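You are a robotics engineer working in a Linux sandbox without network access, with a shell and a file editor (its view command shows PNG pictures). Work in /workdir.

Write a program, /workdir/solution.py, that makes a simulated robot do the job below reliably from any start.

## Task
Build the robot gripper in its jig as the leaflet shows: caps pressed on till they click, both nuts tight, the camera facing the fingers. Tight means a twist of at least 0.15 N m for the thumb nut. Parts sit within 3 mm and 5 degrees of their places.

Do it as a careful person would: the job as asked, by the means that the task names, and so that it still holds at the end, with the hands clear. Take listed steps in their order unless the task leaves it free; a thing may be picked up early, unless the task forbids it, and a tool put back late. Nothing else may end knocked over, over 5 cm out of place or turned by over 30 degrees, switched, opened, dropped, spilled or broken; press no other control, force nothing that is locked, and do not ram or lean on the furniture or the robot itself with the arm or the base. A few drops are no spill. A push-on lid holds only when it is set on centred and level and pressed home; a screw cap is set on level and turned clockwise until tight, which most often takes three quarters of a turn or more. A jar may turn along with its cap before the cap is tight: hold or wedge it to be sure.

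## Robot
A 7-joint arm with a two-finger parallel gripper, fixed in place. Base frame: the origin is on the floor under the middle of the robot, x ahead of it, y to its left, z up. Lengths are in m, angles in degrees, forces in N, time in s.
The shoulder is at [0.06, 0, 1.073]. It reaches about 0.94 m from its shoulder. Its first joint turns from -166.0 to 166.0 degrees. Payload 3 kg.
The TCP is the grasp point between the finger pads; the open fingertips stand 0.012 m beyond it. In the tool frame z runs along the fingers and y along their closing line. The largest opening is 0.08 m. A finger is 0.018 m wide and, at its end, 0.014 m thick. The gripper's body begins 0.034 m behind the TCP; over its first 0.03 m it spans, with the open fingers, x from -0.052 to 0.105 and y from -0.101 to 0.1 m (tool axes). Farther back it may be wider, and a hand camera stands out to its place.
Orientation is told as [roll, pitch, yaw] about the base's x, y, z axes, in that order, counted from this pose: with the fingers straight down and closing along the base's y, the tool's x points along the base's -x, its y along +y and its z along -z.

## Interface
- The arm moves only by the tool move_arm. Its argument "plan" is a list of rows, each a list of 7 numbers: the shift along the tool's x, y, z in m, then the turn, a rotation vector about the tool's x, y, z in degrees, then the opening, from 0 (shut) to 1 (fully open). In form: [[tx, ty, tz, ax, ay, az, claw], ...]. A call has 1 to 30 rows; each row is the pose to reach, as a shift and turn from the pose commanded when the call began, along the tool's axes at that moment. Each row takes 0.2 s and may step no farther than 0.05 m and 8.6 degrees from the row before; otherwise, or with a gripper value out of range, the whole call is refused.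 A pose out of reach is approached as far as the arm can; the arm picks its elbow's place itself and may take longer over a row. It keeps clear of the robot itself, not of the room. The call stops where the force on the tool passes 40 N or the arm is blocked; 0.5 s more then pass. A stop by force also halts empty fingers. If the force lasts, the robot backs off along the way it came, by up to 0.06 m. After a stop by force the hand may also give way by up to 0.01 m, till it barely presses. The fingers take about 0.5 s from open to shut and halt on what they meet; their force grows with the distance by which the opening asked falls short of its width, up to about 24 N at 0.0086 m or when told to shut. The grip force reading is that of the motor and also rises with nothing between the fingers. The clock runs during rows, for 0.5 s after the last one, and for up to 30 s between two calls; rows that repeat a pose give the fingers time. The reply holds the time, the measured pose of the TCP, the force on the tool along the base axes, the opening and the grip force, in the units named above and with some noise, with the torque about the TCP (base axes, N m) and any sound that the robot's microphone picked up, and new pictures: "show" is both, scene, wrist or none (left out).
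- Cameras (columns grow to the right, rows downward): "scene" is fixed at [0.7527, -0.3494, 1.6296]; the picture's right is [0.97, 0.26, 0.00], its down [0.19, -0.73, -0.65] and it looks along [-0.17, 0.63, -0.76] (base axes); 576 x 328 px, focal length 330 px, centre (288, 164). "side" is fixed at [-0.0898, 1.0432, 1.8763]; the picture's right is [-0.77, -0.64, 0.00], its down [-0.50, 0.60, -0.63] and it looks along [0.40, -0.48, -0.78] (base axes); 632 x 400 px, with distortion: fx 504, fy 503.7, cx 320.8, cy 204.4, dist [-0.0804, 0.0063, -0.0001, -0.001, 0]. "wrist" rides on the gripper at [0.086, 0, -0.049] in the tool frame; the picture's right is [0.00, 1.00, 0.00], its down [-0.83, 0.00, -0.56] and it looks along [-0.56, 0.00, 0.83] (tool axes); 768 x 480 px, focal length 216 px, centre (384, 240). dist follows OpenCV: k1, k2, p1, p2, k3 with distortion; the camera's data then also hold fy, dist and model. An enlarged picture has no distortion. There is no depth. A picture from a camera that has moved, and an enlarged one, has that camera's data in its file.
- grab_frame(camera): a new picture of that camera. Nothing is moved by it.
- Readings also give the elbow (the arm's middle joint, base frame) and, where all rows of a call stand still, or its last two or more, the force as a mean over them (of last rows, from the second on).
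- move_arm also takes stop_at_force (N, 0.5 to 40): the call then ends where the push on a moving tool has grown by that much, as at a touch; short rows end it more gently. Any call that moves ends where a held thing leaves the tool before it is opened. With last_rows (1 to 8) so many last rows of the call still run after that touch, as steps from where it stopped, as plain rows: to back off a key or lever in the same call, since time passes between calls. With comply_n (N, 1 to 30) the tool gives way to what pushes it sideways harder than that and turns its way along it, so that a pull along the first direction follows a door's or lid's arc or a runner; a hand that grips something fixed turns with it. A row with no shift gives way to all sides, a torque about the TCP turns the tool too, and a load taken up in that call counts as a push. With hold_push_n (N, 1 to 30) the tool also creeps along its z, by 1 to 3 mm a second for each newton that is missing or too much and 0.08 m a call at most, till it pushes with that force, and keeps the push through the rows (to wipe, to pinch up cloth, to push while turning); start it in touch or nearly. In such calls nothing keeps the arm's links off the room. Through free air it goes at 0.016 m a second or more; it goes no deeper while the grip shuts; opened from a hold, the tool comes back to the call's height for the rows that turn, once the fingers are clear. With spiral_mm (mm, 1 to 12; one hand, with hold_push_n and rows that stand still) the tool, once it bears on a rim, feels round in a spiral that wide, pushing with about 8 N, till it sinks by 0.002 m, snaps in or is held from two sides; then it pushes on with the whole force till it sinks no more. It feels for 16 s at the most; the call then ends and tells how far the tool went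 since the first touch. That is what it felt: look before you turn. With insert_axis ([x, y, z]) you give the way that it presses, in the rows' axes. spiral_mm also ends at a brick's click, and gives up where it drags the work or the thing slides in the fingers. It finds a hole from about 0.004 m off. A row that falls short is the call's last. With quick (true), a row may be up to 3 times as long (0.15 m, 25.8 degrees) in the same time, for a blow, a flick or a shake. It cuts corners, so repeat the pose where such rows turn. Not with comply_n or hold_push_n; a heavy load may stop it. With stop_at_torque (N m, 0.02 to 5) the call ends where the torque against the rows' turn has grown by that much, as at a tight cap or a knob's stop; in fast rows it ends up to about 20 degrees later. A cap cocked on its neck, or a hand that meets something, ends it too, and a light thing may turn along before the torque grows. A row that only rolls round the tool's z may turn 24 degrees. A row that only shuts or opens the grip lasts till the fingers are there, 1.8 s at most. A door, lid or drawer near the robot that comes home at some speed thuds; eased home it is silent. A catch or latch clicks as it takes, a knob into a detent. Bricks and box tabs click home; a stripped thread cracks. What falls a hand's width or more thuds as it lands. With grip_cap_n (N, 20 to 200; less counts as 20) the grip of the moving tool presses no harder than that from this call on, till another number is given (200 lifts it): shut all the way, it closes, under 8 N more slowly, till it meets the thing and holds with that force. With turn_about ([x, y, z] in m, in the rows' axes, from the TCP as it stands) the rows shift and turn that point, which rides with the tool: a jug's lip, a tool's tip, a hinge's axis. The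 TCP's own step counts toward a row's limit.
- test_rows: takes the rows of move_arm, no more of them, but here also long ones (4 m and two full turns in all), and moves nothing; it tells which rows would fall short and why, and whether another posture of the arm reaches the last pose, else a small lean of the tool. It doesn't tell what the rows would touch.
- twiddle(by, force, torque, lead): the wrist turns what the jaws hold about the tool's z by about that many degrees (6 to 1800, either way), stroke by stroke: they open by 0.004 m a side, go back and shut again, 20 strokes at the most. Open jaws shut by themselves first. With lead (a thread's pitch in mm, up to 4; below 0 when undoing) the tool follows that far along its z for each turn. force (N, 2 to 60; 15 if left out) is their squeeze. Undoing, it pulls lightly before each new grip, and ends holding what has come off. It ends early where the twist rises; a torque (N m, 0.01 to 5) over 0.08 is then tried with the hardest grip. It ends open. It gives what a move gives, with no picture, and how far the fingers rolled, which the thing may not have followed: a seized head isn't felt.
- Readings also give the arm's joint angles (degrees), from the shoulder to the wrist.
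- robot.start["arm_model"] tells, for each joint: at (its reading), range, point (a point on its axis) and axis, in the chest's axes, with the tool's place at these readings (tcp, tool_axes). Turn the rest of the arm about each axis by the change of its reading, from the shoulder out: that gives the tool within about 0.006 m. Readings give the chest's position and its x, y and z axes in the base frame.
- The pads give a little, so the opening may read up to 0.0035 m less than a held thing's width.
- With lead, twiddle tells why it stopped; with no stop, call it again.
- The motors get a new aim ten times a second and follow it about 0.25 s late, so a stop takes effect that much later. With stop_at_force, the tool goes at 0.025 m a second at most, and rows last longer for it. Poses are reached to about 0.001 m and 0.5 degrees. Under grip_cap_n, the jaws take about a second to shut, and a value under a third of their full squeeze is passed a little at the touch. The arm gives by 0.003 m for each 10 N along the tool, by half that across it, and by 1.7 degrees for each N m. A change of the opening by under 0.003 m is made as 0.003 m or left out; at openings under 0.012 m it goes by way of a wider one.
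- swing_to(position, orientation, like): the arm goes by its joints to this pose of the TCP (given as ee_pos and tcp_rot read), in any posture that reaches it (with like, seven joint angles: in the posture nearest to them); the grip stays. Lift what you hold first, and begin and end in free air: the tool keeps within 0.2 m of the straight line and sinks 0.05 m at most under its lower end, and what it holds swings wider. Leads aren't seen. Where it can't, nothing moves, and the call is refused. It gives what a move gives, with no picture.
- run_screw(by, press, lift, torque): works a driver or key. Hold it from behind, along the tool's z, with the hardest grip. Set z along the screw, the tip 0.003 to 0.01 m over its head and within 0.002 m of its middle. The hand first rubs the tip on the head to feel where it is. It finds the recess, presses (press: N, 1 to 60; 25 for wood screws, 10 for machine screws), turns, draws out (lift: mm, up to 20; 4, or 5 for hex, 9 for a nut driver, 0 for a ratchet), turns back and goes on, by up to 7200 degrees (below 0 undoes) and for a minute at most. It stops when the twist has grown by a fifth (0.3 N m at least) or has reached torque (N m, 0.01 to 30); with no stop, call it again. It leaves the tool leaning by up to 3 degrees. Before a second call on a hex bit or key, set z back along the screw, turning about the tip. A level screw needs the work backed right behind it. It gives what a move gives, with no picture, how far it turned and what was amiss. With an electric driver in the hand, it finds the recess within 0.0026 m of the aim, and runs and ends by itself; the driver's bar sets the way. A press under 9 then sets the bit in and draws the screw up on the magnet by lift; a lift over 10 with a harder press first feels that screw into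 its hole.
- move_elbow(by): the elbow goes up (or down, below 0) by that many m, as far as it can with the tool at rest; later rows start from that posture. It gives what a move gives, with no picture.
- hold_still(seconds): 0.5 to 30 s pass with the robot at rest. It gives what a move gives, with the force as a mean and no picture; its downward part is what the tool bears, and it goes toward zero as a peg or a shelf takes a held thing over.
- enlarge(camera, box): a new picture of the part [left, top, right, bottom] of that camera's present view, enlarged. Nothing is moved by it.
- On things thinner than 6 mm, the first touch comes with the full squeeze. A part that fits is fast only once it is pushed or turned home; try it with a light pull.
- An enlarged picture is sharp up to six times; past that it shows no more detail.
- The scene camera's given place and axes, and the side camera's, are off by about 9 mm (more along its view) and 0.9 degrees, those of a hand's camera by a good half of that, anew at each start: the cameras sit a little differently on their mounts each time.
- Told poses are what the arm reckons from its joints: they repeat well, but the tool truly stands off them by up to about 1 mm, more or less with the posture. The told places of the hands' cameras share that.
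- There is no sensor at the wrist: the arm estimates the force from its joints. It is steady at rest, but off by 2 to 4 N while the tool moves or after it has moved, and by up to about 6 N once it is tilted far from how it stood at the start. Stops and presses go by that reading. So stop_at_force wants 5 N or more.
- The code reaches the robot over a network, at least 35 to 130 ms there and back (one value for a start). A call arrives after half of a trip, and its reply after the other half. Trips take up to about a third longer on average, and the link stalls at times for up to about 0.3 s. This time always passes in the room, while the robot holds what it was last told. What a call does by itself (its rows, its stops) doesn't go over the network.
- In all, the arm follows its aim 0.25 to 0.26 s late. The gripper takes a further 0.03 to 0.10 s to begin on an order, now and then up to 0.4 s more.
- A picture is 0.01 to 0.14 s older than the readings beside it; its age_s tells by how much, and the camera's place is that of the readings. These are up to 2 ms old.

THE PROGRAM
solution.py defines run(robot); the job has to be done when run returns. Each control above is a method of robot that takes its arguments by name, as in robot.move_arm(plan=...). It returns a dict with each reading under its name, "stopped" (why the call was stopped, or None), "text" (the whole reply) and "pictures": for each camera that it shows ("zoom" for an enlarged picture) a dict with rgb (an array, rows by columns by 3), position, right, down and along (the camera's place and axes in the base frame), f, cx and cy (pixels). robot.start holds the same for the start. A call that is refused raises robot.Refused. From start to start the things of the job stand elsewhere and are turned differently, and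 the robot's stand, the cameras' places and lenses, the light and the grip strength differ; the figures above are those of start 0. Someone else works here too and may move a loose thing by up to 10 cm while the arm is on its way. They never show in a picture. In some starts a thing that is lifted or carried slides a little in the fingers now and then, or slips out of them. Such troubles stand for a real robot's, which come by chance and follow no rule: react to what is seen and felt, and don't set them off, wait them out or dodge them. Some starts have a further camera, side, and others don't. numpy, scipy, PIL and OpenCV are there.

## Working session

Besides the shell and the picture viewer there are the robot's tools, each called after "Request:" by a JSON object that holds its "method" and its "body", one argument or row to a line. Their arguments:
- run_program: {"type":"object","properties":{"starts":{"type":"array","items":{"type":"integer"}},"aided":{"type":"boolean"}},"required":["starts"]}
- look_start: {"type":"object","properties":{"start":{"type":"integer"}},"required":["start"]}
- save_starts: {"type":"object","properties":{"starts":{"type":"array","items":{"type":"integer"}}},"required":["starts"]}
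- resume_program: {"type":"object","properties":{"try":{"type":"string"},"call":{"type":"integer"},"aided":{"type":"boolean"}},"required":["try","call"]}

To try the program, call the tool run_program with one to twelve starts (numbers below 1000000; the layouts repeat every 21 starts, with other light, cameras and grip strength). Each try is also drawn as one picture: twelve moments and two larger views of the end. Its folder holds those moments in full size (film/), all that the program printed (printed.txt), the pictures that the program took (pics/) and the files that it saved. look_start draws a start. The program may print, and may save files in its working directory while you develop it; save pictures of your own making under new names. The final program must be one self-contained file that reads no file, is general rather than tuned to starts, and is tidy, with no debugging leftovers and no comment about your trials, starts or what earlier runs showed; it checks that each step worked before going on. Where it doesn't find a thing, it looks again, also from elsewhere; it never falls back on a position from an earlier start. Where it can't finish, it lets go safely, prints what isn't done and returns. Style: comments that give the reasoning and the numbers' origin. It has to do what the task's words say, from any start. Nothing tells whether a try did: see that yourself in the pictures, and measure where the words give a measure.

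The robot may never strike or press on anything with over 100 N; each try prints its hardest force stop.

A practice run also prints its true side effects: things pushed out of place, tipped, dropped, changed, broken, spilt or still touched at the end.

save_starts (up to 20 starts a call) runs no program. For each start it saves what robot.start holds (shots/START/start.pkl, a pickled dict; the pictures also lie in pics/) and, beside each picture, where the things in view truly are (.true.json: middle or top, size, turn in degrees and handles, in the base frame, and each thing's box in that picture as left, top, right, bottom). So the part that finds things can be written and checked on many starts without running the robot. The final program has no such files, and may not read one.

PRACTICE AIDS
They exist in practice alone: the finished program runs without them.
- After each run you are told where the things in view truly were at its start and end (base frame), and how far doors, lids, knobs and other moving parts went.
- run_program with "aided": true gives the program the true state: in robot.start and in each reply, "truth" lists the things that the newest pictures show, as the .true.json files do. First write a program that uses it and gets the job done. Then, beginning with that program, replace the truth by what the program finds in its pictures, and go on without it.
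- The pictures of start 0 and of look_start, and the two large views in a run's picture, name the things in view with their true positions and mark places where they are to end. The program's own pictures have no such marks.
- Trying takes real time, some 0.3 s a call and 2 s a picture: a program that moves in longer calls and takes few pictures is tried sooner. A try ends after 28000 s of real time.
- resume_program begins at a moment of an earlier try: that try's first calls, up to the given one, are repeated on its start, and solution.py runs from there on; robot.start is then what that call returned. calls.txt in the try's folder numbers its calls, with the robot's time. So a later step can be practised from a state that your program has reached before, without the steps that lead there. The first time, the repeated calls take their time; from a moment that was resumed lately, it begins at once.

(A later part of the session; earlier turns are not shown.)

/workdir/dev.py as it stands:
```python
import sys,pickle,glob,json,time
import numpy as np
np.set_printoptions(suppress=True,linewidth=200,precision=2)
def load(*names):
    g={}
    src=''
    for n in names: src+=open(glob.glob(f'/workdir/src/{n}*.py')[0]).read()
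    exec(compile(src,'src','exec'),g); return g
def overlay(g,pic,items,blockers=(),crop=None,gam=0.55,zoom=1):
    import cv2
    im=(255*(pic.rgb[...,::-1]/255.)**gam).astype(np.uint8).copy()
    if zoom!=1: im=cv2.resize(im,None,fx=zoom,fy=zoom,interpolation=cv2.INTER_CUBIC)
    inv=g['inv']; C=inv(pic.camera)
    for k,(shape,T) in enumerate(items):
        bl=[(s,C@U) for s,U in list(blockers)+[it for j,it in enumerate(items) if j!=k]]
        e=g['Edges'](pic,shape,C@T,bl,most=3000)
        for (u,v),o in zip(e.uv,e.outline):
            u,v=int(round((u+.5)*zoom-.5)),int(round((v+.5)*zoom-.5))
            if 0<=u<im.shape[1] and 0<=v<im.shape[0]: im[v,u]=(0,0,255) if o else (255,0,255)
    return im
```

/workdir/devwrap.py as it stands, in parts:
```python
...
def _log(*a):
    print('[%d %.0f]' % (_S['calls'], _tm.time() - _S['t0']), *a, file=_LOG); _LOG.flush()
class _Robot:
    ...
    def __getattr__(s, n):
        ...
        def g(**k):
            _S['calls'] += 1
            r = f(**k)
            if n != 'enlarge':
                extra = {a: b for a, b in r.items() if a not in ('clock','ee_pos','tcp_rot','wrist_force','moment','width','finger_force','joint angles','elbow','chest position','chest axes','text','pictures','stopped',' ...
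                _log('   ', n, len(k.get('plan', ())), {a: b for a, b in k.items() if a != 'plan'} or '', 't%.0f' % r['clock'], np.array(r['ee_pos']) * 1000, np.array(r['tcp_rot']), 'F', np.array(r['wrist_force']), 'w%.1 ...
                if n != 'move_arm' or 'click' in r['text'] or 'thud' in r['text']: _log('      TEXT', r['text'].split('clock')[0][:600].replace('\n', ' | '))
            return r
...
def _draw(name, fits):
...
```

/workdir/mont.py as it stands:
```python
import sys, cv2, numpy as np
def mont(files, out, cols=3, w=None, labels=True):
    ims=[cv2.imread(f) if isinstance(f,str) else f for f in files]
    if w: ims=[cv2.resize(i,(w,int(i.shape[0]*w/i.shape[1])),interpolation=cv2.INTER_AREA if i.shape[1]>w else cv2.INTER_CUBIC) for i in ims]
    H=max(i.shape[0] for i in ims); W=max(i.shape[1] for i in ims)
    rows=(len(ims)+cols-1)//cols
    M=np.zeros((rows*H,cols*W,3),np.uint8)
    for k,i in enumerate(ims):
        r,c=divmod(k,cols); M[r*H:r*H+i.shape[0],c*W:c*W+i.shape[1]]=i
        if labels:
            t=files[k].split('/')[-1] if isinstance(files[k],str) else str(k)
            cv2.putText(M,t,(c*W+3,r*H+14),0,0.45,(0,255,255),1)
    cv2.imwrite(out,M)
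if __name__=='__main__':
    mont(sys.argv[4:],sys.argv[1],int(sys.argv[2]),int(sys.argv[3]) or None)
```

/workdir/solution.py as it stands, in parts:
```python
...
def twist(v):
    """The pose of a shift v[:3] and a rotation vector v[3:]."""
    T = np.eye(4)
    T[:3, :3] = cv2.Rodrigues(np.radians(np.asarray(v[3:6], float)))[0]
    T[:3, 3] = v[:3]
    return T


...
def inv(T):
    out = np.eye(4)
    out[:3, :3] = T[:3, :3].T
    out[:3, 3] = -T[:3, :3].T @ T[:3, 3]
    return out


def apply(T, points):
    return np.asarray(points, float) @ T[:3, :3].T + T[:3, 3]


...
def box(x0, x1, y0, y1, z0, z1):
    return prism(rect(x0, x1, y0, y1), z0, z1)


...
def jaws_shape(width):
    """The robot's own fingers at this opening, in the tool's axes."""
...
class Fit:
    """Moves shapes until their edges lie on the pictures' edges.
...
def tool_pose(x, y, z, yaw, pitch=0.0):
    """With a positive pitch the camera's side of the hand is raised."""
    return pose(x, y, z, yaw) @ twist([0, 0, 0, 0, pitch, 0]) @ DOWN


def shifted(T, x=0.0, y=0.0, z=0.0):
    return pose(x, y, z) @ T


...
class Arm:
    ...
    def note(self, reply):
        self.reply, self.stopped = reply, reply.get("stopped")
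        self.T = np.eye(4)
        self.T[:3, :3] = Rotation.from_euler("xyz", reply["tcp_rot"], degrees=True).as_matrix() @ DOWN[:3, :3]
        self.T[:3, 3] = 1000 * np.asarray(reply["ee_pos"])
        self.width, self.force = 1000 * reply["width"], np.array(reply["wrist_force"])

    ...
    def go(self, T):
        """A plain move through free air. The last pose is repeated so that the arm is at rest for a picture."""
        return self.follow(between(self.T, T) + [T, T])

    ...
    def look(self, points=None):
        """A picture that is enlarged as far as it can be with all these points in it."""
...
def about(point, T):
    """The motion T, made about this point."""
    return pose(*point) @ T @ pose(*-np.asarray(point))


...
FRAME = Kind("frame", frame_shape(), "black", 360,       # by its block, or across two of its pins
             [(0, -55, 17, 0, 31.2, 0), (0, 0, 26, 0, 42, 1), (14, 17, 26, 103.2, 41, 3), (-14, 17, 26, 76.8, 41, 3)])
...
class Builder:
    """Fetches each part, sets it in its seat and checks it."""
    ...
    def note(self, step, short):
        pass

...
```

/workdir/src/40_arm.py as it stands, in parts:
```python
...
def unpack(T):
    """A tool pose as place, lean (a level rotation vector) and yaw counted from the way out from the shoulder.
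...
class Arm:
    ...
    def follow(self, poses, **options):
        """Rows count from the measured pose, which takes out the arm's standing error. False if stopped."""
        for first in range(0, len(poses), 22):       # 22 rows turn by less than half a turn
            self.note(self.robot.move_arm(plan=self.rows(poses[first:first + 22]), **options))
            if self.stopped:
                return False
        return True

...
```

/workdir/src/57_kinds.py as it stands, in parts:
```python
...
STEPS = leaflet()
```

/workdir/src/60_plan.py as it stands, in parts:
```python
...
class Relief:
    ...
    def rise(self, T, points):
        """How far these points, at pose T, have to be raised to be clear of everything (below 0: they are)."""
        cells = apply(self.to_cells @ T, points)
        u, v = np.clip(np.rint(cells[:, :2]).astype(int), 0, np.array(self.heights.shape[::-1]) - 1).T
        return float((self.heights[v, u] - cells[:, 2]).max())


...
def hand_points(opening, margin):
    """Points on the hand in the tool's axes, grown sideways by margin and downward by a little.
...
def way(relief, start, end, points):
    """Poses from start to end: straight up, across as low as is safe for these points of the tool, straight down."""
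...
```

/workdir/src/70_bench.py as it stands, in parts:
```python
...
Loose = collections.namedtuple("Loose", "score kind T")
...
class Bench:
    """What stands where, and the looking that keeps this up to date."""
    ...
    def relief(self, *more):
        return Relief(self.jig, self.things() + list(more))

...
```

```bash
cd /workdir; ls runs/011_start0; cut -c1-260 runs/011_start0/log.txt | sed -n '14,110p'
```

```text
calls.txt
film
film.png
log.txt
o035_refit.jpg
o039_refit.jpg
o042_measure.jpg
o042_refit_held.jpg
o049_check.jpg
o049_measure.jpg
o051_refit.jpg
o055_refit.jpg
o058_measure.jpg
o058_refit_held.jpg
o066_check.jpg
o066_measure.jpg
o069_refit.jpg
o073_refit.jpg
o080_refit.jpg
o084_refit.jpg
o088_measure.jpg
o088_refit_held.jpg
o095_check.jpg
o095_measure.jpg
p004.pkl
p006.pkl
p008.pkl
p010.pkl
p012.pkl
p014.pkl
p018.pkl
p020.pkl
p022.pkl
p023.pkl
p025.pkl
p026.pkl
p028.pkl
p029.pkl
p031.pkl
p032.pkl
p035.pkl
p039.pkl
p042.pkl
p049.pkl
p051.pkl
p055.pkl
p058.pkl
p066.pkl
p069.pkl
p073.pkl
p080.pkl
p084.pkl
p088.pkl
p095.pkl
pics
printed.txt
s032.pkl
s049.pkl
s066.pkl
s095.pkl
solution.py
[14 31]     look f=345
[15 33]     move_arm 6  t26 [ 552.   356.2 1035.2] [  -0.1   -0.1 -154.2] F [-0.3  0.2  0.9] w80.0 g0  {'mean force': [-0.44, 0.03, 1.35], "joints allow a turn about the tool's z of": [290.0, -70.0]}
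[15 33] < set_up -> None cpu 3.8
[16 37]     move_arm 22  t32 [ 672.9  225.4 1061. ] [ -7.5 -20.9  65.4] F [-1.6  0.7  1.1] w80.0 g0  {"joints allow a turn about the tool's z of": [170.0, -200.0]}
[17 39]     move_arm 5  t33 [ 687.8  208.3 1064.9] [  0.1 -25.1  45. ] F [-0.6  0.9  0. ] w80.0 g0  {'mean force': [-0.45, 0.76, 0.07], "joints allow a turn about the tool's z of": [160.0, -210.0]}
[18 41]     look f=216
[19 43]     move_arm 12  t36 [ 406.2  490.1 1063.1] [  0.  -25.1  45. ] F [ 0.9 -0.8  1. ] w80.0 g0  {'mean force': [0.51, -0.34, 1.17], "joints allow a turn about the tool's z of": [100.0, -220.0]}
[20 45]     look f=216
[20 48] < find_fixtures -> None cpu 4.2
[20 48]       fixtures [-90.54 258.72   0.    -8.39] [325.1  246.29   0.    14.44] [-457.8   368.22    0.     -0.  ] [-405.67   -0.36    0.     -0.  ] jig [547.5  349.48 734.55 -45.08] mount [-3.48  2.43  0.97 -0.28  0.37 -0.05]
[21 54]     move_arm 18  t44 [ 271.   657.3 1074.1] [-0.2  8.1 44.9] F [-0.2  0.2  0.4] w80.0 g0  {'mean force': [-0.24, 0.18, 0.57], "joints allow a turn about the tool's z of": [90.0, -260.0]}
[22 56]     look f=520
[22 57] < review . -> None cpu 1.1
[23 59]     look f=762
[23 59] < review . -> None cpu 0.7
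[24 64]     move_arm 20  t51 [ 473.6  473.4 1074.6] [-0.2  8.1 44.9] F [-1.  -0.2  0.5] w80.0 g0  {'mean force': [-1.04, -0.18, 0.53], "joints allow a turn about the tool's z of": [110.0, -240.0]}
[25 65]     look f=526
[25 67] < review . -> None cpu 1.8
[26 69]     look f=751
[26 70] < review . -> None cpu 0.9
[27 75]     move_arm 21  t59 [ 670.8  275.2 1072.3] [ 0.4  7.9 45. ] F [-0.8 -0.6 -0.6] w80.0 g0  {'mean force': [-0.58, -0.72, -0.49], "joints allow a turn about the tool's z of": [130.0, -210.0]}
[28 77]     look f=527
[28 79] < review . -> None cpu 1.9
[29 81]     look f=746
[29 83] < review . -> None cpu 1.7
[30 87]     move_arm 18  t67 [ 746.8   65.  1075.7] [ 0.   8.1 45. ] F [ 0.3 -0.4  0.6] w80.0 g0  {'mean force': [0.25, -0.49, 0.61], "joints allow a turn about the tool's z of": [150.0, -190.0]}
[31 89]     look f=636
[31 89] < review . -> None cpu 0.6
[32 91]     look f=837
[32 91] < review . -> None cpu 0.4
[32 91] < scan -> None cpu 9.5
[32 91]       loose camera 0.80 [ 198.61  664.76  734.55 -116.44]; blue finger 0.79 [ 400.46  802.56  734.55 -176.36]; blue gear link 0.71 [404.27 368.93 734.55  31.02]; frame 0.70 [343.41 532.52 734.35 -72.01]; guide link 0.80 [429.3  606.97 734.55  -1.68]; s
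[32 91] SAVED 32 built 0
[32 91] > do frame
[32 91] > pick frame .
[32 91] < choose frame 0.70 [343.41 532.52 734.35 -72.01] . -> grasp(hold (0, -55, 17, 0, 31.2) tool [  0.  -55.   28.8  90. ] pitch 0 open 41.2 cost 0.7 seat (41.2, 0.0)) cpu 0.0
[33 97]     move_arm 22  t74 [443.6 365.8 924.5] [-1.1  2.8 26.9] F [ 0.7 -1.2 -0.1] w40.8 g0  {"joints allow a turn about the tool's z of": [100.0, -260.0]}
[34 101]     move_arm 15  t77 [291.6 515.7 838. ] [ 0.4 -0.1 18.1] F [0.2 0.7 0.5] w40.8 g0  {'mean force': [0.44, 0.6, 0.21], "joints allow a turn about the tool's z of": [110.0, -300.0]}
[35 102]     look f=670
[35 102] < review . -> None cpu 0.1
[35 102] < refit frame 0.70 [343.41 532.52 734.35 -72.01] . () -> ([343.56 532.56 734.17 -72.03], 0.88) cpu 0.0
[35 102]       fit sup 0.88 share 0.83 n 581 x [ 0.01  0.16 -0.18 -0.02] err [0.02 0.06 0.07 0.04]
[35 102] < choose frame 1.00 [343.56 532.56 734.17 -72.03] . -> grasp(hold (0, -55, 17, 0, 31.2) tool [  0.  -55.   28.8  90. ] pitch 0 open 41.2 cost 0.7 seat (41.2, 0.0)) cpu 0.0
[36 104]     move_arm 10  t80 [291.3 515.7 817.2] [-0.1 -0.1 18.1] F [ 0.2 -0.7  0.3] w40.8 g0  {'mean force': [0.35, -0.54, 0.1], "joints allow a turn about the tool's z of": [110.0, -300.0]}
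[37 107]     move_arm 5 {'stop_at_force': 6} t82 [291.  515.7 807.9] [-0.1 -0.1 17.6] F [ 0.4 -0.8  0.8] w40.8 g0  {"joints allow a turn about the tool's z of": [110.0, -300.0]}
[38 111]     move_arm 19 {'stop_at_force': 6} t86 [291.1 515.6 763.2] [-0.1  0.  18.1] F [ 0.5 -0.9  1.4] w40.8 g0  {"joints allow a turn about the tool's z of": [110.0, -300.0]}
[39 112]     look f=476
[39 112] < refit frame 1.00 [343.56 532.56 734.17 -72.03] . -> ([343.77 532.65 734.18 -72.02], 0.82) cpu 0.0
[39 112]       fit sup 0.82 share 0.74 n 519 x [-0.02  0.23  0.01  0.01] err [0.02 0.07 0.05 0.04]
[40 114]     move_arm 1  t87 [291.2 515.5 763.3] [-0.1  0.  18.1] F [ 0.5 -1.   1.7] w32.0 g24  {'mean force': [0.53, -0.89, 1.37], "joints allow a turn about the tool's z of": [110.0, -300.0]}
[40 114] < pick frame . -> True cpu 0.3
[40 114] > insert frame
[41 120]     move_arm 22  t91 [477.9 340.8 835.8] [ 0.5 -0.2 41.5] F [-0.7  1.   2.3] w4.0 g24 STOP stopped in row 16: the held thing left the tool; the commanded pose is now the measured one {"joints allow a turn about the tool's z of": [160.0, -250.0], 'stop
[42 121]     look f=407
[42 121] < refit_held . -> False cpu 0.0
[42 121]       fit sup 0.20 share 0.19 n 132 x [ 0.35  0.11 -0.09 -0.15 -0.07  0.09] err [0.21 0.12 0.17 0.14 0.15 0.12]
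[42 121] < measure . . -> . cpu 0.0
[42 121]       fit sup 0.75 share 0.71 n 474 x [ 0.06  0.37 -0.17 -0.03  0.06 -0.  ] err [0.16 0.08 0.14 0.06 0.07 0.05]
[43 124]     move_arm 22 {'stop_at_force': 6} t92 [478.8 340.1 835.7] [ 0.6 -0.4 41.7] F [-2.2  0.5  1.9] w4.0 g24 STOP stopped in row 4: the force on the tool changed by as much as was asked; the commanded pose now lies on the row's line, as far along as the 
[44 126]     move_arm 22 {'stop_at_force': 6} t94 [478.6 340.2 835.7] [ 0.3 -0.6 41.9] F [-1.2  1.5  2.6] w4.0 g24 STOP stopped in row 2: the force on the tool changed by as much as was asked; the commanded pose now lies on the row's line, as far along as the 
[45 128]     move_arm 22 {'stop_at_force': 8} t95 [477.9 341.5 835.6] [ 0.2 -0.3 42.1] F [-0.9  1.4  2.8] w4.0 g24 STOP stopped in row 4: the force on the tool changed by as much as was asked; the commanded pose now lies on the row's line, as far along as the 
[45 128] < note frame 40.83 -> None cpu 0.0
[46 129]     move_arm 1  t96 [477.4 340.3 833.5] [ 0.4  0.1 42.1] F [-0.1  0.1  0. ] w40.8 g0  {'mean force': [-0.48, 0.5, 0.57], "joints allow a turn about the tool's z of": [160.0, -250.0]}
[47 132]     move_arm 11 {'stop_at_force': 15} t99 [477.  340.  880.8] [ 0.4  0.1 42.1] F [ 0.  -1.3 -1. ] w40.8 g0  {"joints allow a turn about the tool's z of": [120.0, -250.0]}
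[48 134]     move_arm 4  t100 [508.6 311.3 844.7] [-0.4 -0.1 44.9] F [-0.6 -0.9  0.6] w40.8 g0  {'mean force': [-0.29, -1.08, 0.38], "joints allow a turn about the tool's z of": [170.0, -240.0]}
[49 135]     look f=608
[49 135] < measure . . -> . cpu 0.0
[49 135]       fit sup 0.69 share 0.67 n 390 x [-0.01  0.16  0.55 -0.13 -0.06 -0.01] err [0.07 0.08 0.09 0.05 0.06 0.03]
[49 136] < check frame -> True cpu 0.2
[49 136]       fit sup 0.14 share 0.14 n 95 x [ 0.04  0.55  7.53 -0.38 -0.31  0.06] err [0.09 0.3  0.31 0.5  0.3  0.23]
[49 136]       fit sup 0.15 share 0.13 n 91 x [ 0.03  1.14 10.86 -0.3  -0.39 -0.35] err [0.09 0.32 0.31 0.25 0.25 0.21]
[49 136]       fit sup 0.14 share 0.12 n 84 x [-0.09  0.29  2.11 -0.54 -0.29 -0.36] err [0.1  0.29 0.35 0.43 0.31 0.24]
[49 136] < insert frame -> True cpu 0.3
[49 136] < do frame -> None cpu 0.6
[49 136] SAVED 49 built 1
[49 136] > do servo
[49 136] > pick servo .
[49 136] < choose servo 0.77 [585.18 573.8  734.55   7.61] . -> grasp(hold (0, -7.5, 30.5, 0, 39.6) tool [ -0.  -10.5  42.3  90. ] pitch 0 open 49.6 cost 4.6 seat (47.6, 3.2000015258789745)) cpu 0.0
[50 140]     move_arm 20  t105 [586.  563.5 851.4] [ 0.1  0.2 97.5] F [-0.6 -0.7  0.5] w50.0 g0  {'mean force': [-0.37, -0.5, 0.54], "joints allow a turn about the tool's z of": [170.0, -180.0]}
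[51 142]     look f=815
[51 142] < review . -> None cpu 0.4
[51 142] < refit servo 0.87 [585.05 574.22 734.55   7.16] . . -> ([584.97 574.58 733.98   7.2 ], 0.92) cpu 0.0
[51 142]       fit sup 0.92 share 0.81 n 565 x [-0.03  0.37 -0.57  0.04] err [0.02 0.08 0.12 0.11]
[51 142]       fit sup 0.81 share 0.63 n 444 x [ 0.06 -0.43 -0.72 -0.07] err [0.02 0.09 0.13 0.11]
[51 142] < choose servo 1.00 [584.97 574.58 733.98   7.2 ] . -> grasp(hold (0, -7.5, 30.5, 0, 39.6) tool [ -0.  -10.5  42.3  90. ] pitch 0 open 49.6 cost 4.6 seat (47.6, 3.2000015258789745)) cpu 0.0
[52 145]     move_arm 12  t109 [586.5 564.4 807.8] [ 0.1  0.2 97.5] F [-0.9  0.   0.2] w50.0 g0  {'mean force': [-0.46, -0.03, 0.11], "joints allow a turn about the tool's z of": [170.0, -180.0]}
[53 147]     move_arm 4 {'stop_at_force': 6} t110 [585.9 563.8 799. ] [ 0.1 -0.3 97. ] F [-0.3  0.9  1.1] w50.0 g0  {"joints allow a turn about the tool's z of": [170.0, -180.0]}
[54 149]     move_arm 11 {'stop_at_force': 6} t113 [586.5 564.5 776.2] [ 0.   0.2 97.5] F [0.4 0.3 1.1] w50.0 g0  {"joints allow a turn about the tool's z of": [170.0, -180.0]}
[55 151]     look f=1007
[55 151] < refit servo 1.00 [584.97 574.58 733.98   7.2 ] . -> ([585.1  574.68 734.05   7.22], 0.94) cpu 0.0
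[55 151]       fit sup 0.94 share 0.91 n 533 x [0.14 0.08 0.07 0.03] err [0.02 0.1  0.06 0.16]
[56 153]     move_arm 1  t114 [586.4 564.5 776.2] [ 0.1  0.2 97.5] F [0.3 0.2 1.1] w39.2 g24  {'mean force': [0.29, 0.24, 1.14], "joints allow a turn about the tool's z of": [170.0, -180.0]}
[56 153] < pick servo . -> True cpu 0.5
[56 153] > insert servo
[57 159]     move_arm 21  t119 [523.5 315.4 830.9] [-0.1 -0.3 44.8] F [0.7 0.2 1.1] w39.2 g24  {'mean force': [0.65, 0.39, 0.91], "joints allow a turn about the tool's z of": [170.0, -240.0]}
[58 161]     look f=631
[58 161] < refit_held . -> True cpu 0.0
```

View /workdir/runs/011_start0/film.png

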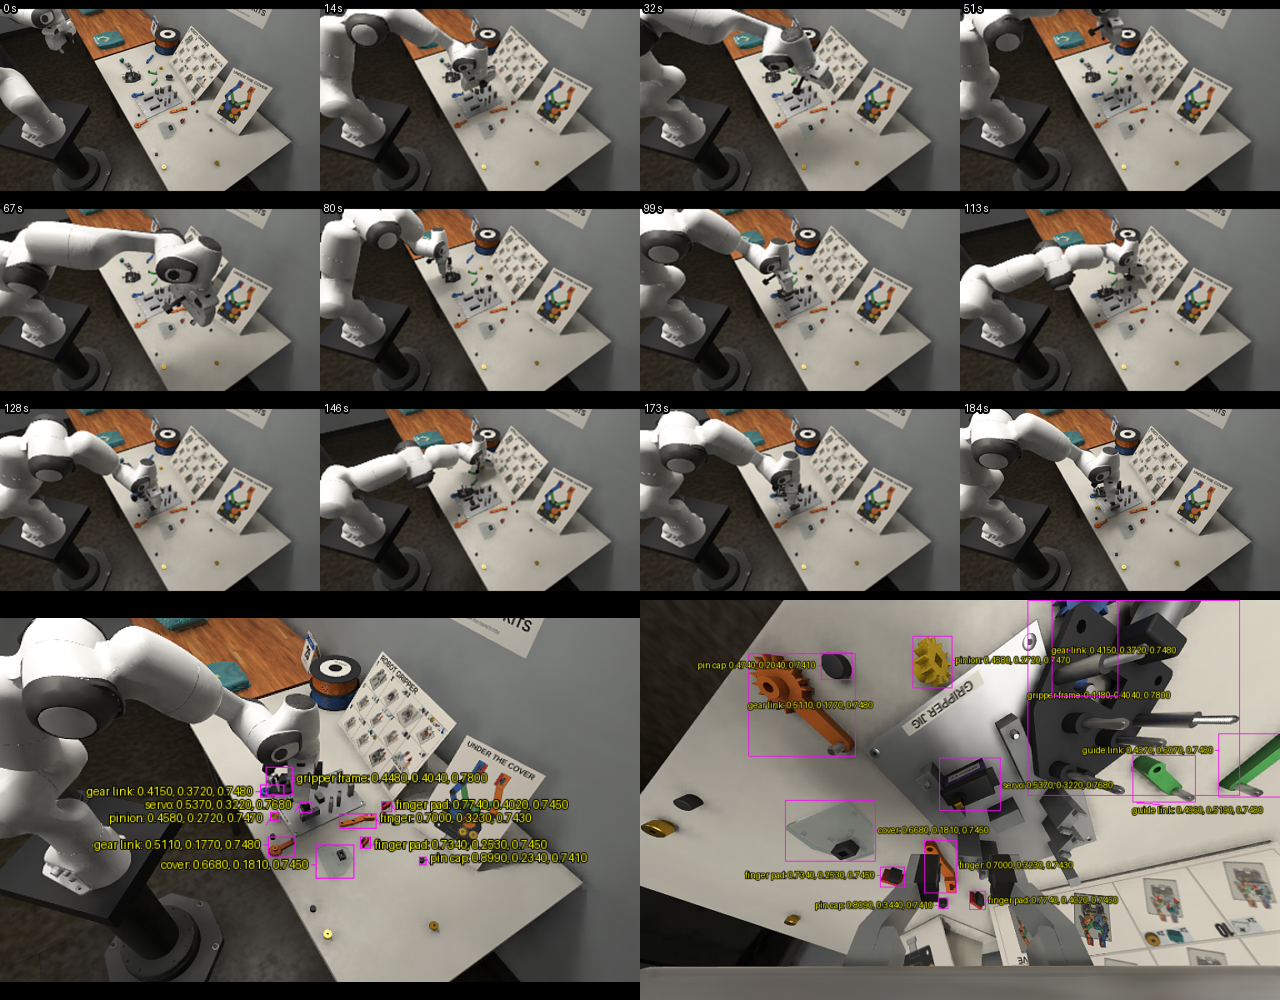

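```bash
cd /workdir; python mont.py v/a.png 2 768 runs/011_start0/o035_refit.jpg runs/011_start0/o039_refit.jpg runs/011_start0/o042_measure.jpg runs/011_start0/o058_refit_held.jpg; cut -c1-420 runs/011_start0/log.txt | grep -E '^\[(41|43|57|58|59|60|61|62|63|64) ' | sed 's/{"joints allow[^]]*\]//' ; sed -n 38,46p runs/011_start0/calls.txt | cut -c1-600; grep -o '"mass[^,]*' -r shots/0/pics | head -3; python -c "
import json;print(json.load(open('shots/0/pics/000_scene.true.json'))['things'][0])"
```

```text
[41 120]     move_arm 22  t91 [477.9 340.8 835.8] [ 0.5 -0.2 41.5] F [-0.7  1.   2.3] w4.0 g24 STOP stopped in row 16: the held thing left the tool; the commanded pose is now the measured one , 'stopped in row 16': 'the held thing left the tool; the commanded pose is now the measured one'}
[43 124]     move_arm 22 {'stop_at_force': 6} t92 [478.8 340.1 835.7] [ 0.6 -0.4 41.7] F [-2.2  0.5  1.9] w4.0 g24 STOP stopped in row 4: the force on the tool changed by as much as was asked; the commanded pose now lies on the row's line, as far along as the tool got , 'stopped in row 4': "the force on the tool changed by as much as was asked; the commande
[57 159]     move_arm 21  t119 [523.5 315.4 830.9] [-0.1 -0.3 44.8] F [0.7 0.2 1.1] w39.2 g24  {'mean force': [0.65, 0.39, 0.91], "joints allow a turn about the tool's z of": [170.0, -240.0]}
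[58 161]     look f=631
[58 161] < refit_held . -> True cpu 0.0
[58 161]       fit sup 0.90 share 0.83 n 414 x [-0.7   0.    0.18 -0.16  0.43  0.33] err [0.13 0.04 0.07 0.14 0.2  0.25]
[58 161] < measure . . -> . cpu 0.0
[58 161]       fit sup 0.32 share 0.33 n 324 x [ 0.02  0.27  0.19 -0.15 -0.03 -0.05  0.    0.16 -0.24] err [0.07 0.08 0.08 0.05 0.06 0.04]
[59 163]     move_arm 4 {'stop_at_force': 6} t121 [524.3 315.5 825.6] [-0.1 -0.3 44.8] F [0.4 0.2 0.8] w39.2 g24  }
[60 166]     move_arm 5 {'stop_at_force': 6} t122 [523.8 315.1 818.9] [-0.1 -0.3 44.8] F [0.9 0.7 1.5] w39.2 g24  }
[61 172]     move_arm 22 {'stop_at_force': 8} t128 [524.6 315.  793.1] [-0.2 -0.5 45.1] F [-0.1  0.4  2.2] w39.2 g24  }
[62 174]     move_arm 1 {'stop_at_force': 8} t128 [524.6 315.3 793.1] [-0.7 -0.3 45.1] F [-0.3  0.3  2.1] w39.2 g24  }
[62 174] < note servo -0.11 -> None cpu 0.0
[63 175]     move_arm 1  t130 [523.4 315.1 793. ] [-0.7 -0.3 45.1] F [-0.1  0.   2.1] w47.2 g0  {'mean force': [-0.11, 0.07, 1.97], "joints allow a turn about the tool's z of": [170.0, -240.0]}
[64 176]     move_arm 6 {'stop_at_force': 15} t131 [523.4 315.5 817.4] [-0.7 -0.3 45.1] F [0.5 0.5 0.4] w47.2 g0  }
38 86.0 s move_arm
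39 86.0 s enlarge
40 87.1 s move_arm
41 90.9 s move_arm
42 91.0 s enlarge
43 92.4 s move_arm
44 93.5 s move_arm
45 94.8 s move_arm
46 95.8 s move_arm
{'name': 'gripper frame', 'centre': [0.326, 0.527, 0.764], 'size': [0.102, 0.127, 0.059], 'yaw': -72.0, 'tilt': 0, 'foot_top_z': [0.735, 0.794], 'box': [219, 105, 253, 133]}
```

View /workdir/v/a.png

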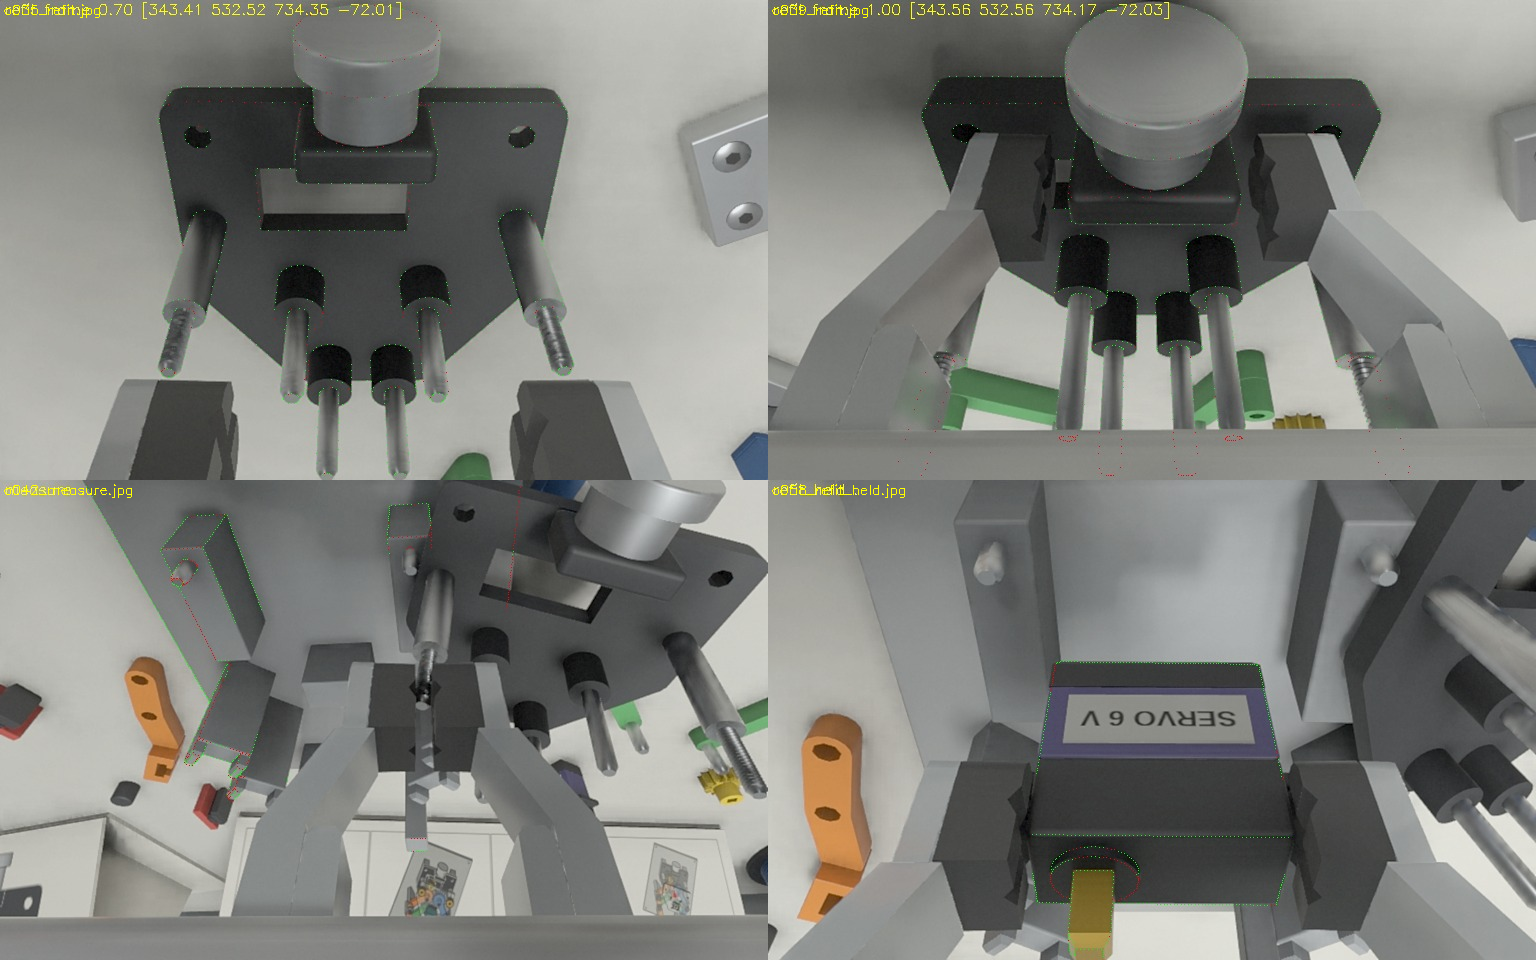

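```bash
cd /workdir; cat > mk.py <<'E'
"""mk.py [until] [run call [statefile]] [+probe.py] -> dev solution.py"""
import sys,glob,base64,zlib,ast,pickle
extra=[a[1:] for a in sys.argv if a.startswith('+')]; a=[x for x in sys.argv if not x.startswith('+')]
until=int(a[1]) if len(a)>1 else 99
res=None
if len(a)>3:
    d=glob.glob(f'/workdir/runs/{a[2]}*')[0]
    st=pickle.load(open(f'{d}/{a[4]}.pkl' if len(a)>4 else f'{d}/s{int(a[3]):03d}.pkl','rb'))
    if isinstance(st,tuple): st=st[-1]
    res=(int(a[3]),base64.b64encode(zlib.compress(pickle.dumps(st))).decode())
src=''.join(open(f).read() for f in sorted(glob.glob('/workdir/src/[0-8]*.py')))
src+=f'\n_UNTIL={until}\n_RESUME={res!r}\n'+open('/workdir/devwrap.py').read()+''.join(open(f).read() for f in extra)
ast.parse(src); open('/workdir/solution.py','w').write(src); print(len(src.splitlines()),'lines')
E
python - <<'E'
p='/workdir/devwrap.py'; s=open(p).read()
s=s.replace("'stopped','truth') and b is not None}","'stopped','truth','mean force') and b is not None and not a.startswith(('joints allow','stopped in'))}")
s=s.replace("'STOP ' + str(r['stopped'])","'STOP ' + str(r['stopped']).split('; the commanded')[0]")
open(p,'w').write(s)
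E
cat > probes/frame.py <<'E'
def _build(s):
    arm=s.arm; arm.opening=0
    T0=arm.T
    def tilt():
        p=arm.look(apply(T0,box(-110,40,-60,60,-20,40)))
        held=inv(tool_pose(0,-55,28.8,90)); view=inv(arm.mount); piv=apply(held,(0,-55,23))
        fs=[Fit([(p,FRAME.shape,lambda x: view@about(piv,twist(x))@held,[(jaws_shape(32),view)])],[3,1,3,2,20,2],start=[0,0,0,0,a,0]) for a in range(-40,41,4)]
        f=max(fs,key=lambda f:f.count); _log('tilt',f.x,f.support,arm.force); _draw('t',[f])
    tilt()
    arm.go(shifted(T0,z=15)); tilt()
    arm.go(shifted(T0,z=40)); tilt()
    arm.note(arm.robot.hold_still(seconds=4)); tilt()
    arm.go(shifted(T0,z=70)); tilt()
Builder.build=_build
E
python mk.py 99 011 40 p039 +probes/frame.py
```

```text
1530 lines
```

Request:
{"method": "resume_program", "body": {
  "try": "011_start0",
  "call": 40
}}

```text
start 0: the program ran to its end; ended at 97 s after 9 calls; force stops 0; side effects: gr frame is still touched; picture: runs/012_start0/film.png
truly, at the start (base frame, m): gripper frame middle [0.326, 0.527, 0.764], turned -72.0 degrees; servo middle [0.586, 0.575, 0.76], turned 7.0 degrees; pinion middle [0.504, 0.673, 0.744], turned -120.0 degrees; gear link middle [0.423, 0.38, 0.748], turned 31.0 degrees; guide link middle [0.457, 0.607, 0.748], turned -2.0 degrees; finger middle [0.394, 0.757, 0.743], turned -176.0 degrees; finger pad middle [0.734, 0.253, 0.745], turned 159.0 degrees; gear link middle [0.511, 0.177, 0.748], turned 47.0 degrees; guide link middle [0.496, 0.519, 0.748], turned 71.0 degrees; finger middle [0.7, 0.323, 0.743], turned -74.0 degrees; finger pad middle [0.774, 0.402, 0.745], turned 140.0 degrees; cover middle [0.668, 0.181, 0.745], turned -53.0 degrees; wrist camera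 middle [0.202, 0.664, 0.753], turned -116.0 degrees; pin cap middle [0.481, 0.23, 0.741], turned 2.0 degrees; pin cap middle [0.899, 0.234, 0.741], turned 32.0 degrees; pin cap middle [0.809, 0.344, 0.741], turned 49.0 degrees
truly, at the end (base frame, m): gripper frame middle [0.327, 0.527, 0.835], turned -72.0 degrees; servo middle [0.586, 0.575, 0.76], turned 7.0 degrees; pinion middle [0.504, 0.673, 0.744], turned -120.0 degrees; gear link middle [0.423, 0.38, 0.748], turned 31.0 degrees; guide link middle [0.457, 0.607, 0.748], turned -2.0 degrees; finger middle [0.394, 0.757, 0.743], turned -176.0 degrees; finger pad middle [0.734, 0.253, 0.745], turned 159.0 degrees; gear link middle [0.511, 0.177, 0.748], turned 47.0 degrees; guide link middle [0.496, 0.519, 0.748], turned 71.0 degrees; finger middle [0.7, 0.323, 0.743], turned -74.0 degrees; finger pad middle [0.774, 0.402, 0.745], turned 140.0 degrees; cover middle [0.668, 0.181, 0.745], turned -53.0 degrees; wrist camera middle [0.202, 0.664, 0.753], turned -116.0 degrees; pin cap middle [0.481, 0.23, 0.741], turned 2.0 degrees; pin cap middle [0.899, 0.234, 0.741], turned 32.0 degrees; pin cap middle [0.809, 0.344, 0.741], turned 49.0 degrees
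built 0 calls 49 real 72 s cpu 2
```

```bash
cd /workdir; cut -c1-220 runs/012_start0/log.txt; python mont.py v/a.png 2 600 runs/012_start0/o04[1359]*.jpg; ls runs/011_start0/film; cat > t12.py <<'E'
from dev import *
g=load('00','10','20','30','40','50','55','57','60','70'); globals().update(g)
st=pickle.load(open('runs/011_start0/p042.pkl','rb'))[-1]; s0=pickle.load(open('runs/011_start0/p039.pkl','rb'))[-1]
K={s.kind.name:s.kind for s in STEPS}
b=Bench(None); b.jig=st['jig']; b.loose=[Loose(s,K[n],T) for s,n,T in st['loose']]
held=st['held']; print(held)
held=inv(tool_pose(0,-55,28.8,90))
pts=np.r_[hand_points(32,4.0),apply(held,FRAME.underside)]
R=b.relief(); end=shifted(b.jig@STEPS[0].seat,z=25.4)@inv(held)
for T in way(R,s0['T'],end,pts): print(unpack(T),round(R.rise(T,pts),1))
E
python t12.py
```

```text
[41 58]     look f=314
[41 59] tilt [-0.32  0.02  0.17 -0.1   0.2   0.15] 0.7371794871794872 [ 0.5 -1.   1.7]
[42 61]     move_arm 3  t89 [292.1 515.4 777.9] [-0.2  0.1 18.1] F [ 1.  -0.3 -2.1] w32.0 g24  
[43 62]     look f=389
[43 62] tilt [-0.22 -0.    0.12 -0.11  0.21  0.16] 0.8131634819532909 [ 1.  -0.3 -2.1]
[44 64]     move_arm 3  t90 [290.4 515.1 803.4] [ 0.   0.  18.1] F [-0.1 -0.2 -1.1] w32.0 g24  
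[45 65]     look f=478
[45 65] tilt [-0.28  0.02  0.16 -0.11  0.17  0.18] 0.9191919191919192 [-0.1 -0.2 -1.1]
[46 68]     hold_still 0 {'seconds': 4} t95 [290.4 515.2 803.4] [ 0.   0.  18.1] F [-0.1 -0.2 -1.1] w32.0 g24  
[46 68]       TEXT 
[47 70]     look f=478
[47 70] tilt [-0.26  0.    0.14 -0.11  0.19  0.17] 0.9189873417721519 [-0.1 -0.2 -1.1]
[48 71]     move_arm 3  t97 [291.6 514.8 833.7] [ 0.   0.  18.1] F [-0.3  0.1 -0.4] w32.0 g24  
[49 72]     look f=540
[49 72] tilt [-0.26 -0.02  0.12 -0.14  0.26  0.13] 0.9283018867924528 [-0.3  0.1 -0.4]
00_0s.png
01_14s.png
02_32s.png
03_51s.png
04_67s.png
05_80s.png
06_99s.png
07_113s.png
08_128s.png
09_146s.png
10_173s.png
11_184s.png
[[ -0.    -1.     0.   -55.36]
 [ -1.     0.     0.     0.  ]
 [  0.     0.    -1.    29.02]
 [  0.     0.     0.     1.  ]]
[291.1  515.6  773.44  -0.1   -0.03 -47.76] -10.0
[291.1  515.6  773.44  -0.1   -0.03 -47.76] -10.0
[291.1  515.6  773.44  -0.1   -0.03 -47.76] -10.0
[307.83 499.83 773.44  -0.09  -0.03 -43.46] -10.0
[324.55 484.07 776.34  -0.08  -0.03 -39.12] -12.9
[341.28 468.3  780.72  -0.07  -0.02 -34.72] -17.3
[358.01 452.54 785.1   -0.07  -0.02 -30.28] -21.7
[374.74 436.77 800.31  -0.06  -0.02 -25.81] -36.9
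[391.46 421.   800.34  -0.05  -0.02 -21.31] -10.0
[408.19 405.24 823.18  -0.04  -0.01 -16.79] -32.8
[424.92 389.47 832.66  -0.04  -0.01 -12.26] -42.3
[441.64 373.71 832.67  -0.03  -0.01  -7.73] -10.0
[458.37 357.94 832.67  -0.02  -0.01  -3.21] -10.0
[475.1  342.18 832.67  -0.01  -0.     1.29] -10.0
[491.83 326.41 832.67  -0.01  -0.     5.77] -10.0
[508.55 310.64 832.66   0.    -0.    10.21] -28.5
[508.55 310.64 832.66   0.    -0.    10.21] -28.5
[508.55 310.64 832.66   0.    -0.    10.21] -28.5
[508.55 310.64 832.66   0.    -0.    10.21] -28.5
[508.55 310.64 820.15   0.    -0.    10.21] -16.0
[508.55 310.64 820.15   0.    -0.    10.21] -16.0
[508.55 310.64 820.15   0.    -0.    10.21] -16.0
```

View /workdir/v/a.png

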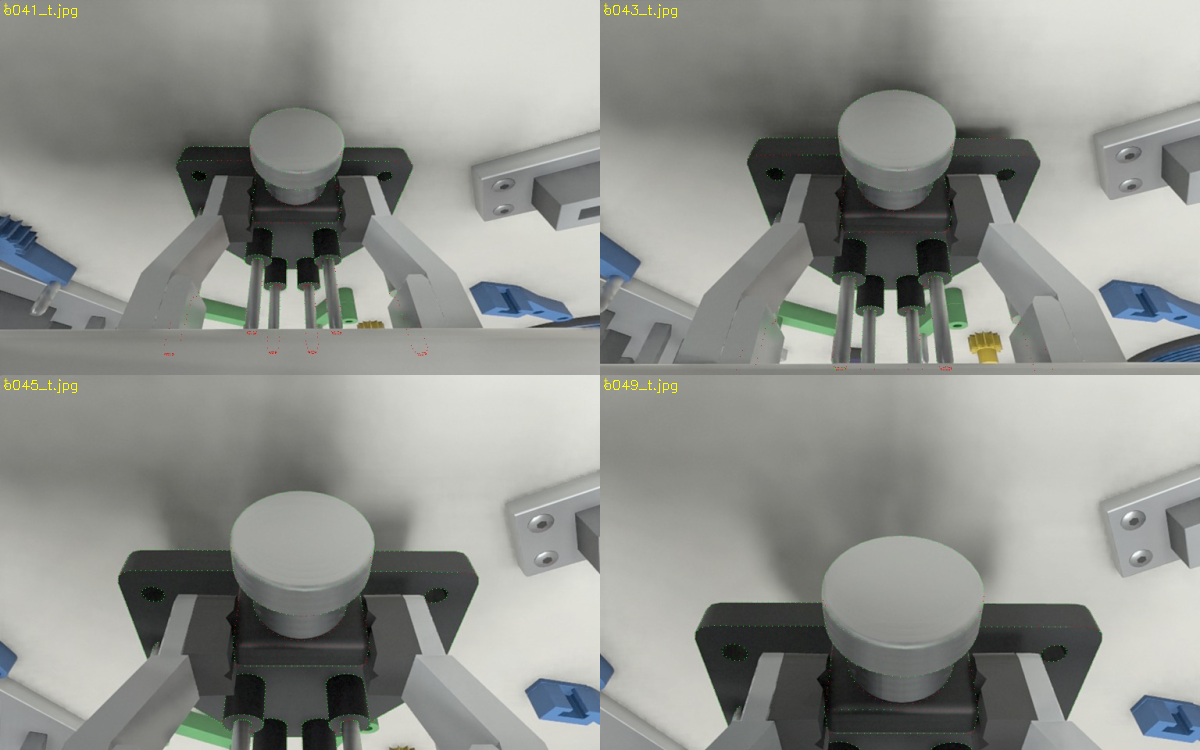

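```bash
cd /workdir; ls runs/012_start0/film; cat > probes/frame.py <<'E'
def _build(s):
    arm=s.arm; arm.opening=0; b=s.bench
    b.loose=[p for p in b.loose if p.kind is not FRAME]
    held=inv(tool_pose(0,-55,28.8,90))
    def tilt():
        p=arm.look(apply(arm.T,box(-110,40,-90,90,-20,70)))
        view=inv(arm.mount); piv=apply(held,(0,-55,23))
        fs=[Fit([(p,FRAME.shape,lambda x: view@about(piv,twist(x))@held,[(jaws_shape(32),view)])],[3,1,3,2,20,2],start=[0,0,0,0,a,0]) for a in range(-40,41,4)]
        f=max(fs,key=lambda f:f.count); _log('tilt',f.x,f.support,arm.force); _draw('t',[f])
    pts=np.r_[hand_points(32,4.0),apply(held,FRAME.underside)]
    end=shifted(b.jig@STEPS[0].seat,z=25.4)@inv(held)
    P=way(b.relief(),arm.T,end,pts)
    for i,j in ((0,8),(8,10),(10,11),(11,12),(12,13),(13,22)):
        arm.follow(P[i:j]); tilt()
        if arm.width<20: break
Builder.build=_build
E
python mk.py 99 011 40 p039 +probes/frame.py
```

```text
00_0s.png
01_6s.png
02_21s.png
03_26s.png
04_32s.png
05_44s.png
06_59s.png
07_67s.png
08_74s.png
09_80s.png
10_95s.png
11_97s.png
1532 lines
```

Request:
{"method": "resume_program", "body": {
  "try": "011_start0",
  "call": 40
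}}

```text
start 0: the program ran to its end; ended at 97 s after 12 calls; force stops 0; side effects: gr frame is still touched; picture: runs/013_start0/film.png
truly, at the start (base frame, m): gripper frame middle [0.326, 0.527, 0.764], turned -72.0 degrees; servo middle [0.586, 0.575, 0.76], turned 7.0 degrees; pinion middle [0.504, 0.673, 0.744], turned -120.0 degrees; gear link middle [0.423, 0.38, 0.748], turned 31.0 degrees; guide link middle [0.457, 0.607, 0.748], turned -2.0 degrees; finger middle [0.394, 0.757, 0.743], turned -176.0 degrees; finger pad middle [0.734, 0.253, 0.745], turned 159.0 degrees; gear link middle [0.511, 0.177, 0.748], turned 47.0 degrees; guide link middle [0.496, 0.519, 0.748], turned 71.0 degrees; finger middle [0.7, 0.323, 0.743], turned -74.0 degrees; finger pad middle [0.774, 0.402, 0.745], turned 140.0 degrees; cover middle [0.668, 0.181, 0.745], turned -53.0 degrees; wrist camera middle [0.202, 0.664, 0.753], turned -116.0 degrees; pin cap middle [0.481, 0.23, 0.741], turned 2.0 degrees; pin cap middle [0.899, 0.234, 0.741], turned 32.0 degrees; pin cap middle [0.809, 0.344, 0.741], turned 49.0 degrees
truly, at the end (base frame, m): gripper frame middle [0.534, 0.337, 0.821], turned -45.0 degrees; servo middle [0.586, 0.575, 0.76], turned 7.0 degrees; pinion middle [0.504, 0.673, 0.744], turned -120.0 degrees; gear link middle [0.423, 0.38, 0.748], turned 31.0 degrees; guide link middle [0.457, 0.607, 0.748], turned -2.0 degrees; finger middle [0.394, 0.757, 0.743], turned -176.0 degrees; finger pad middle [0.734, 0.253, 0.745], turned 159.0 degrees; gear link middle [0.511, 0.177, 0.748], turned 47.0 degrees; guide link middle [0.496, 0.519, 0.748], turned 71.0 degrees; finger middle [0.7, 0.323, 0.743], turned -74.0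 degrees; finger pad middle [0.774, 0.402, 0.745], turned 140.0 degrees; cover middle [0.668, 0.181, 0.745], turned -53.0 degrees; wrist camera middle [0.202, 0.664, 0.753], turned -116.0 degrees; pin cap middle [0.481, 0.23, 0.741], turned 2.0 degrees; pin cap middle [0.899, 0.234, 0.741], turned 32.0 degrees; pin cap middle [0.809, 0.344, 0.741], turned 49.0 degrees
built 0 calls 52 real 17 s cpu 2
```

```bash
cd /workdir; cut -c1-220 runs/013_start0/log.txt; python mont.py v/a.png 3 600 runs/013_start0/o0*.jpg
```

```text
[41 2]     move_arm 8  t89 [374.7 436.7 800.4] [ 0.   0.3 28.2] F [ 0.5  0.4 -0.3] w32.0 g24  
[42 3]     look f=216
[42 4] tilt [-0.51  0.04  0.27 -0.06  0.25  0.23] 0.7051282051282052 [ 0.5  0.4 -0.3]
[43 5]     move_arm 2  t91 [408.7 404.  823.5] [ 0.  -0.3 32.8] F [-0.2 -1.1 -2.2] w32.0 g24  
[44 6]     look f=216
[44 6] tilt [-0.54 -0.04  0.28 -0.08  0.23  0.04] 0.6837606837606838 [-0.2 -1.1 -2.2]
[45 7]     move_arm 1  t92 [424.8 390.8 831.8] [ 0.2  0.3 34.5] F [-0.7  0.  -2.6] w32.0 g24  
[46 8]     look f=216
[46 9] tilt [-0.39  0.02  0.19  0.03  0.22  0.1 ] 0.6816239316239316 [-0.7  0.  -2.6]
[47 9]     move_arm 1  t93 [441.5 373.1 833.5] [-0.2 -0.4 36.4] F [-0.3  0.6 -0.9] w32.0 g24  
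[48 10]     look f=216
[48 11] tilt [-0.48 -0.08  0.25 -0.13  0.23  0.01] 0.6901709401709402 [-0.3  0.6 -0.9]
[49 12]     move_arm 1  t94 [459.2 358.2 832.3] [ 0.   0.2 38.9] F [-0.1  0.2 -1.4] w32.0 g24  
[50 13]     look f=216
[50 13] tilt [-0.52 -0.03  0.27 -0.1   0.26  0.03] 0.6965811965811965 [-0.1  0.2 -1.4]
[51 15]     move_arm 9  t97 [508.1 310.5 820.8] [-0.2 -0.1 45.1] F [ 0.7 -0.3 -0.1] w32.0 g23  
[52 17]     look f=216
[52 17] tilt [-0.42  0.08  0.25 -0.06  0.22  0.18] 0.6495726495726496 [ 0.7 -0.3 -0.1]
```

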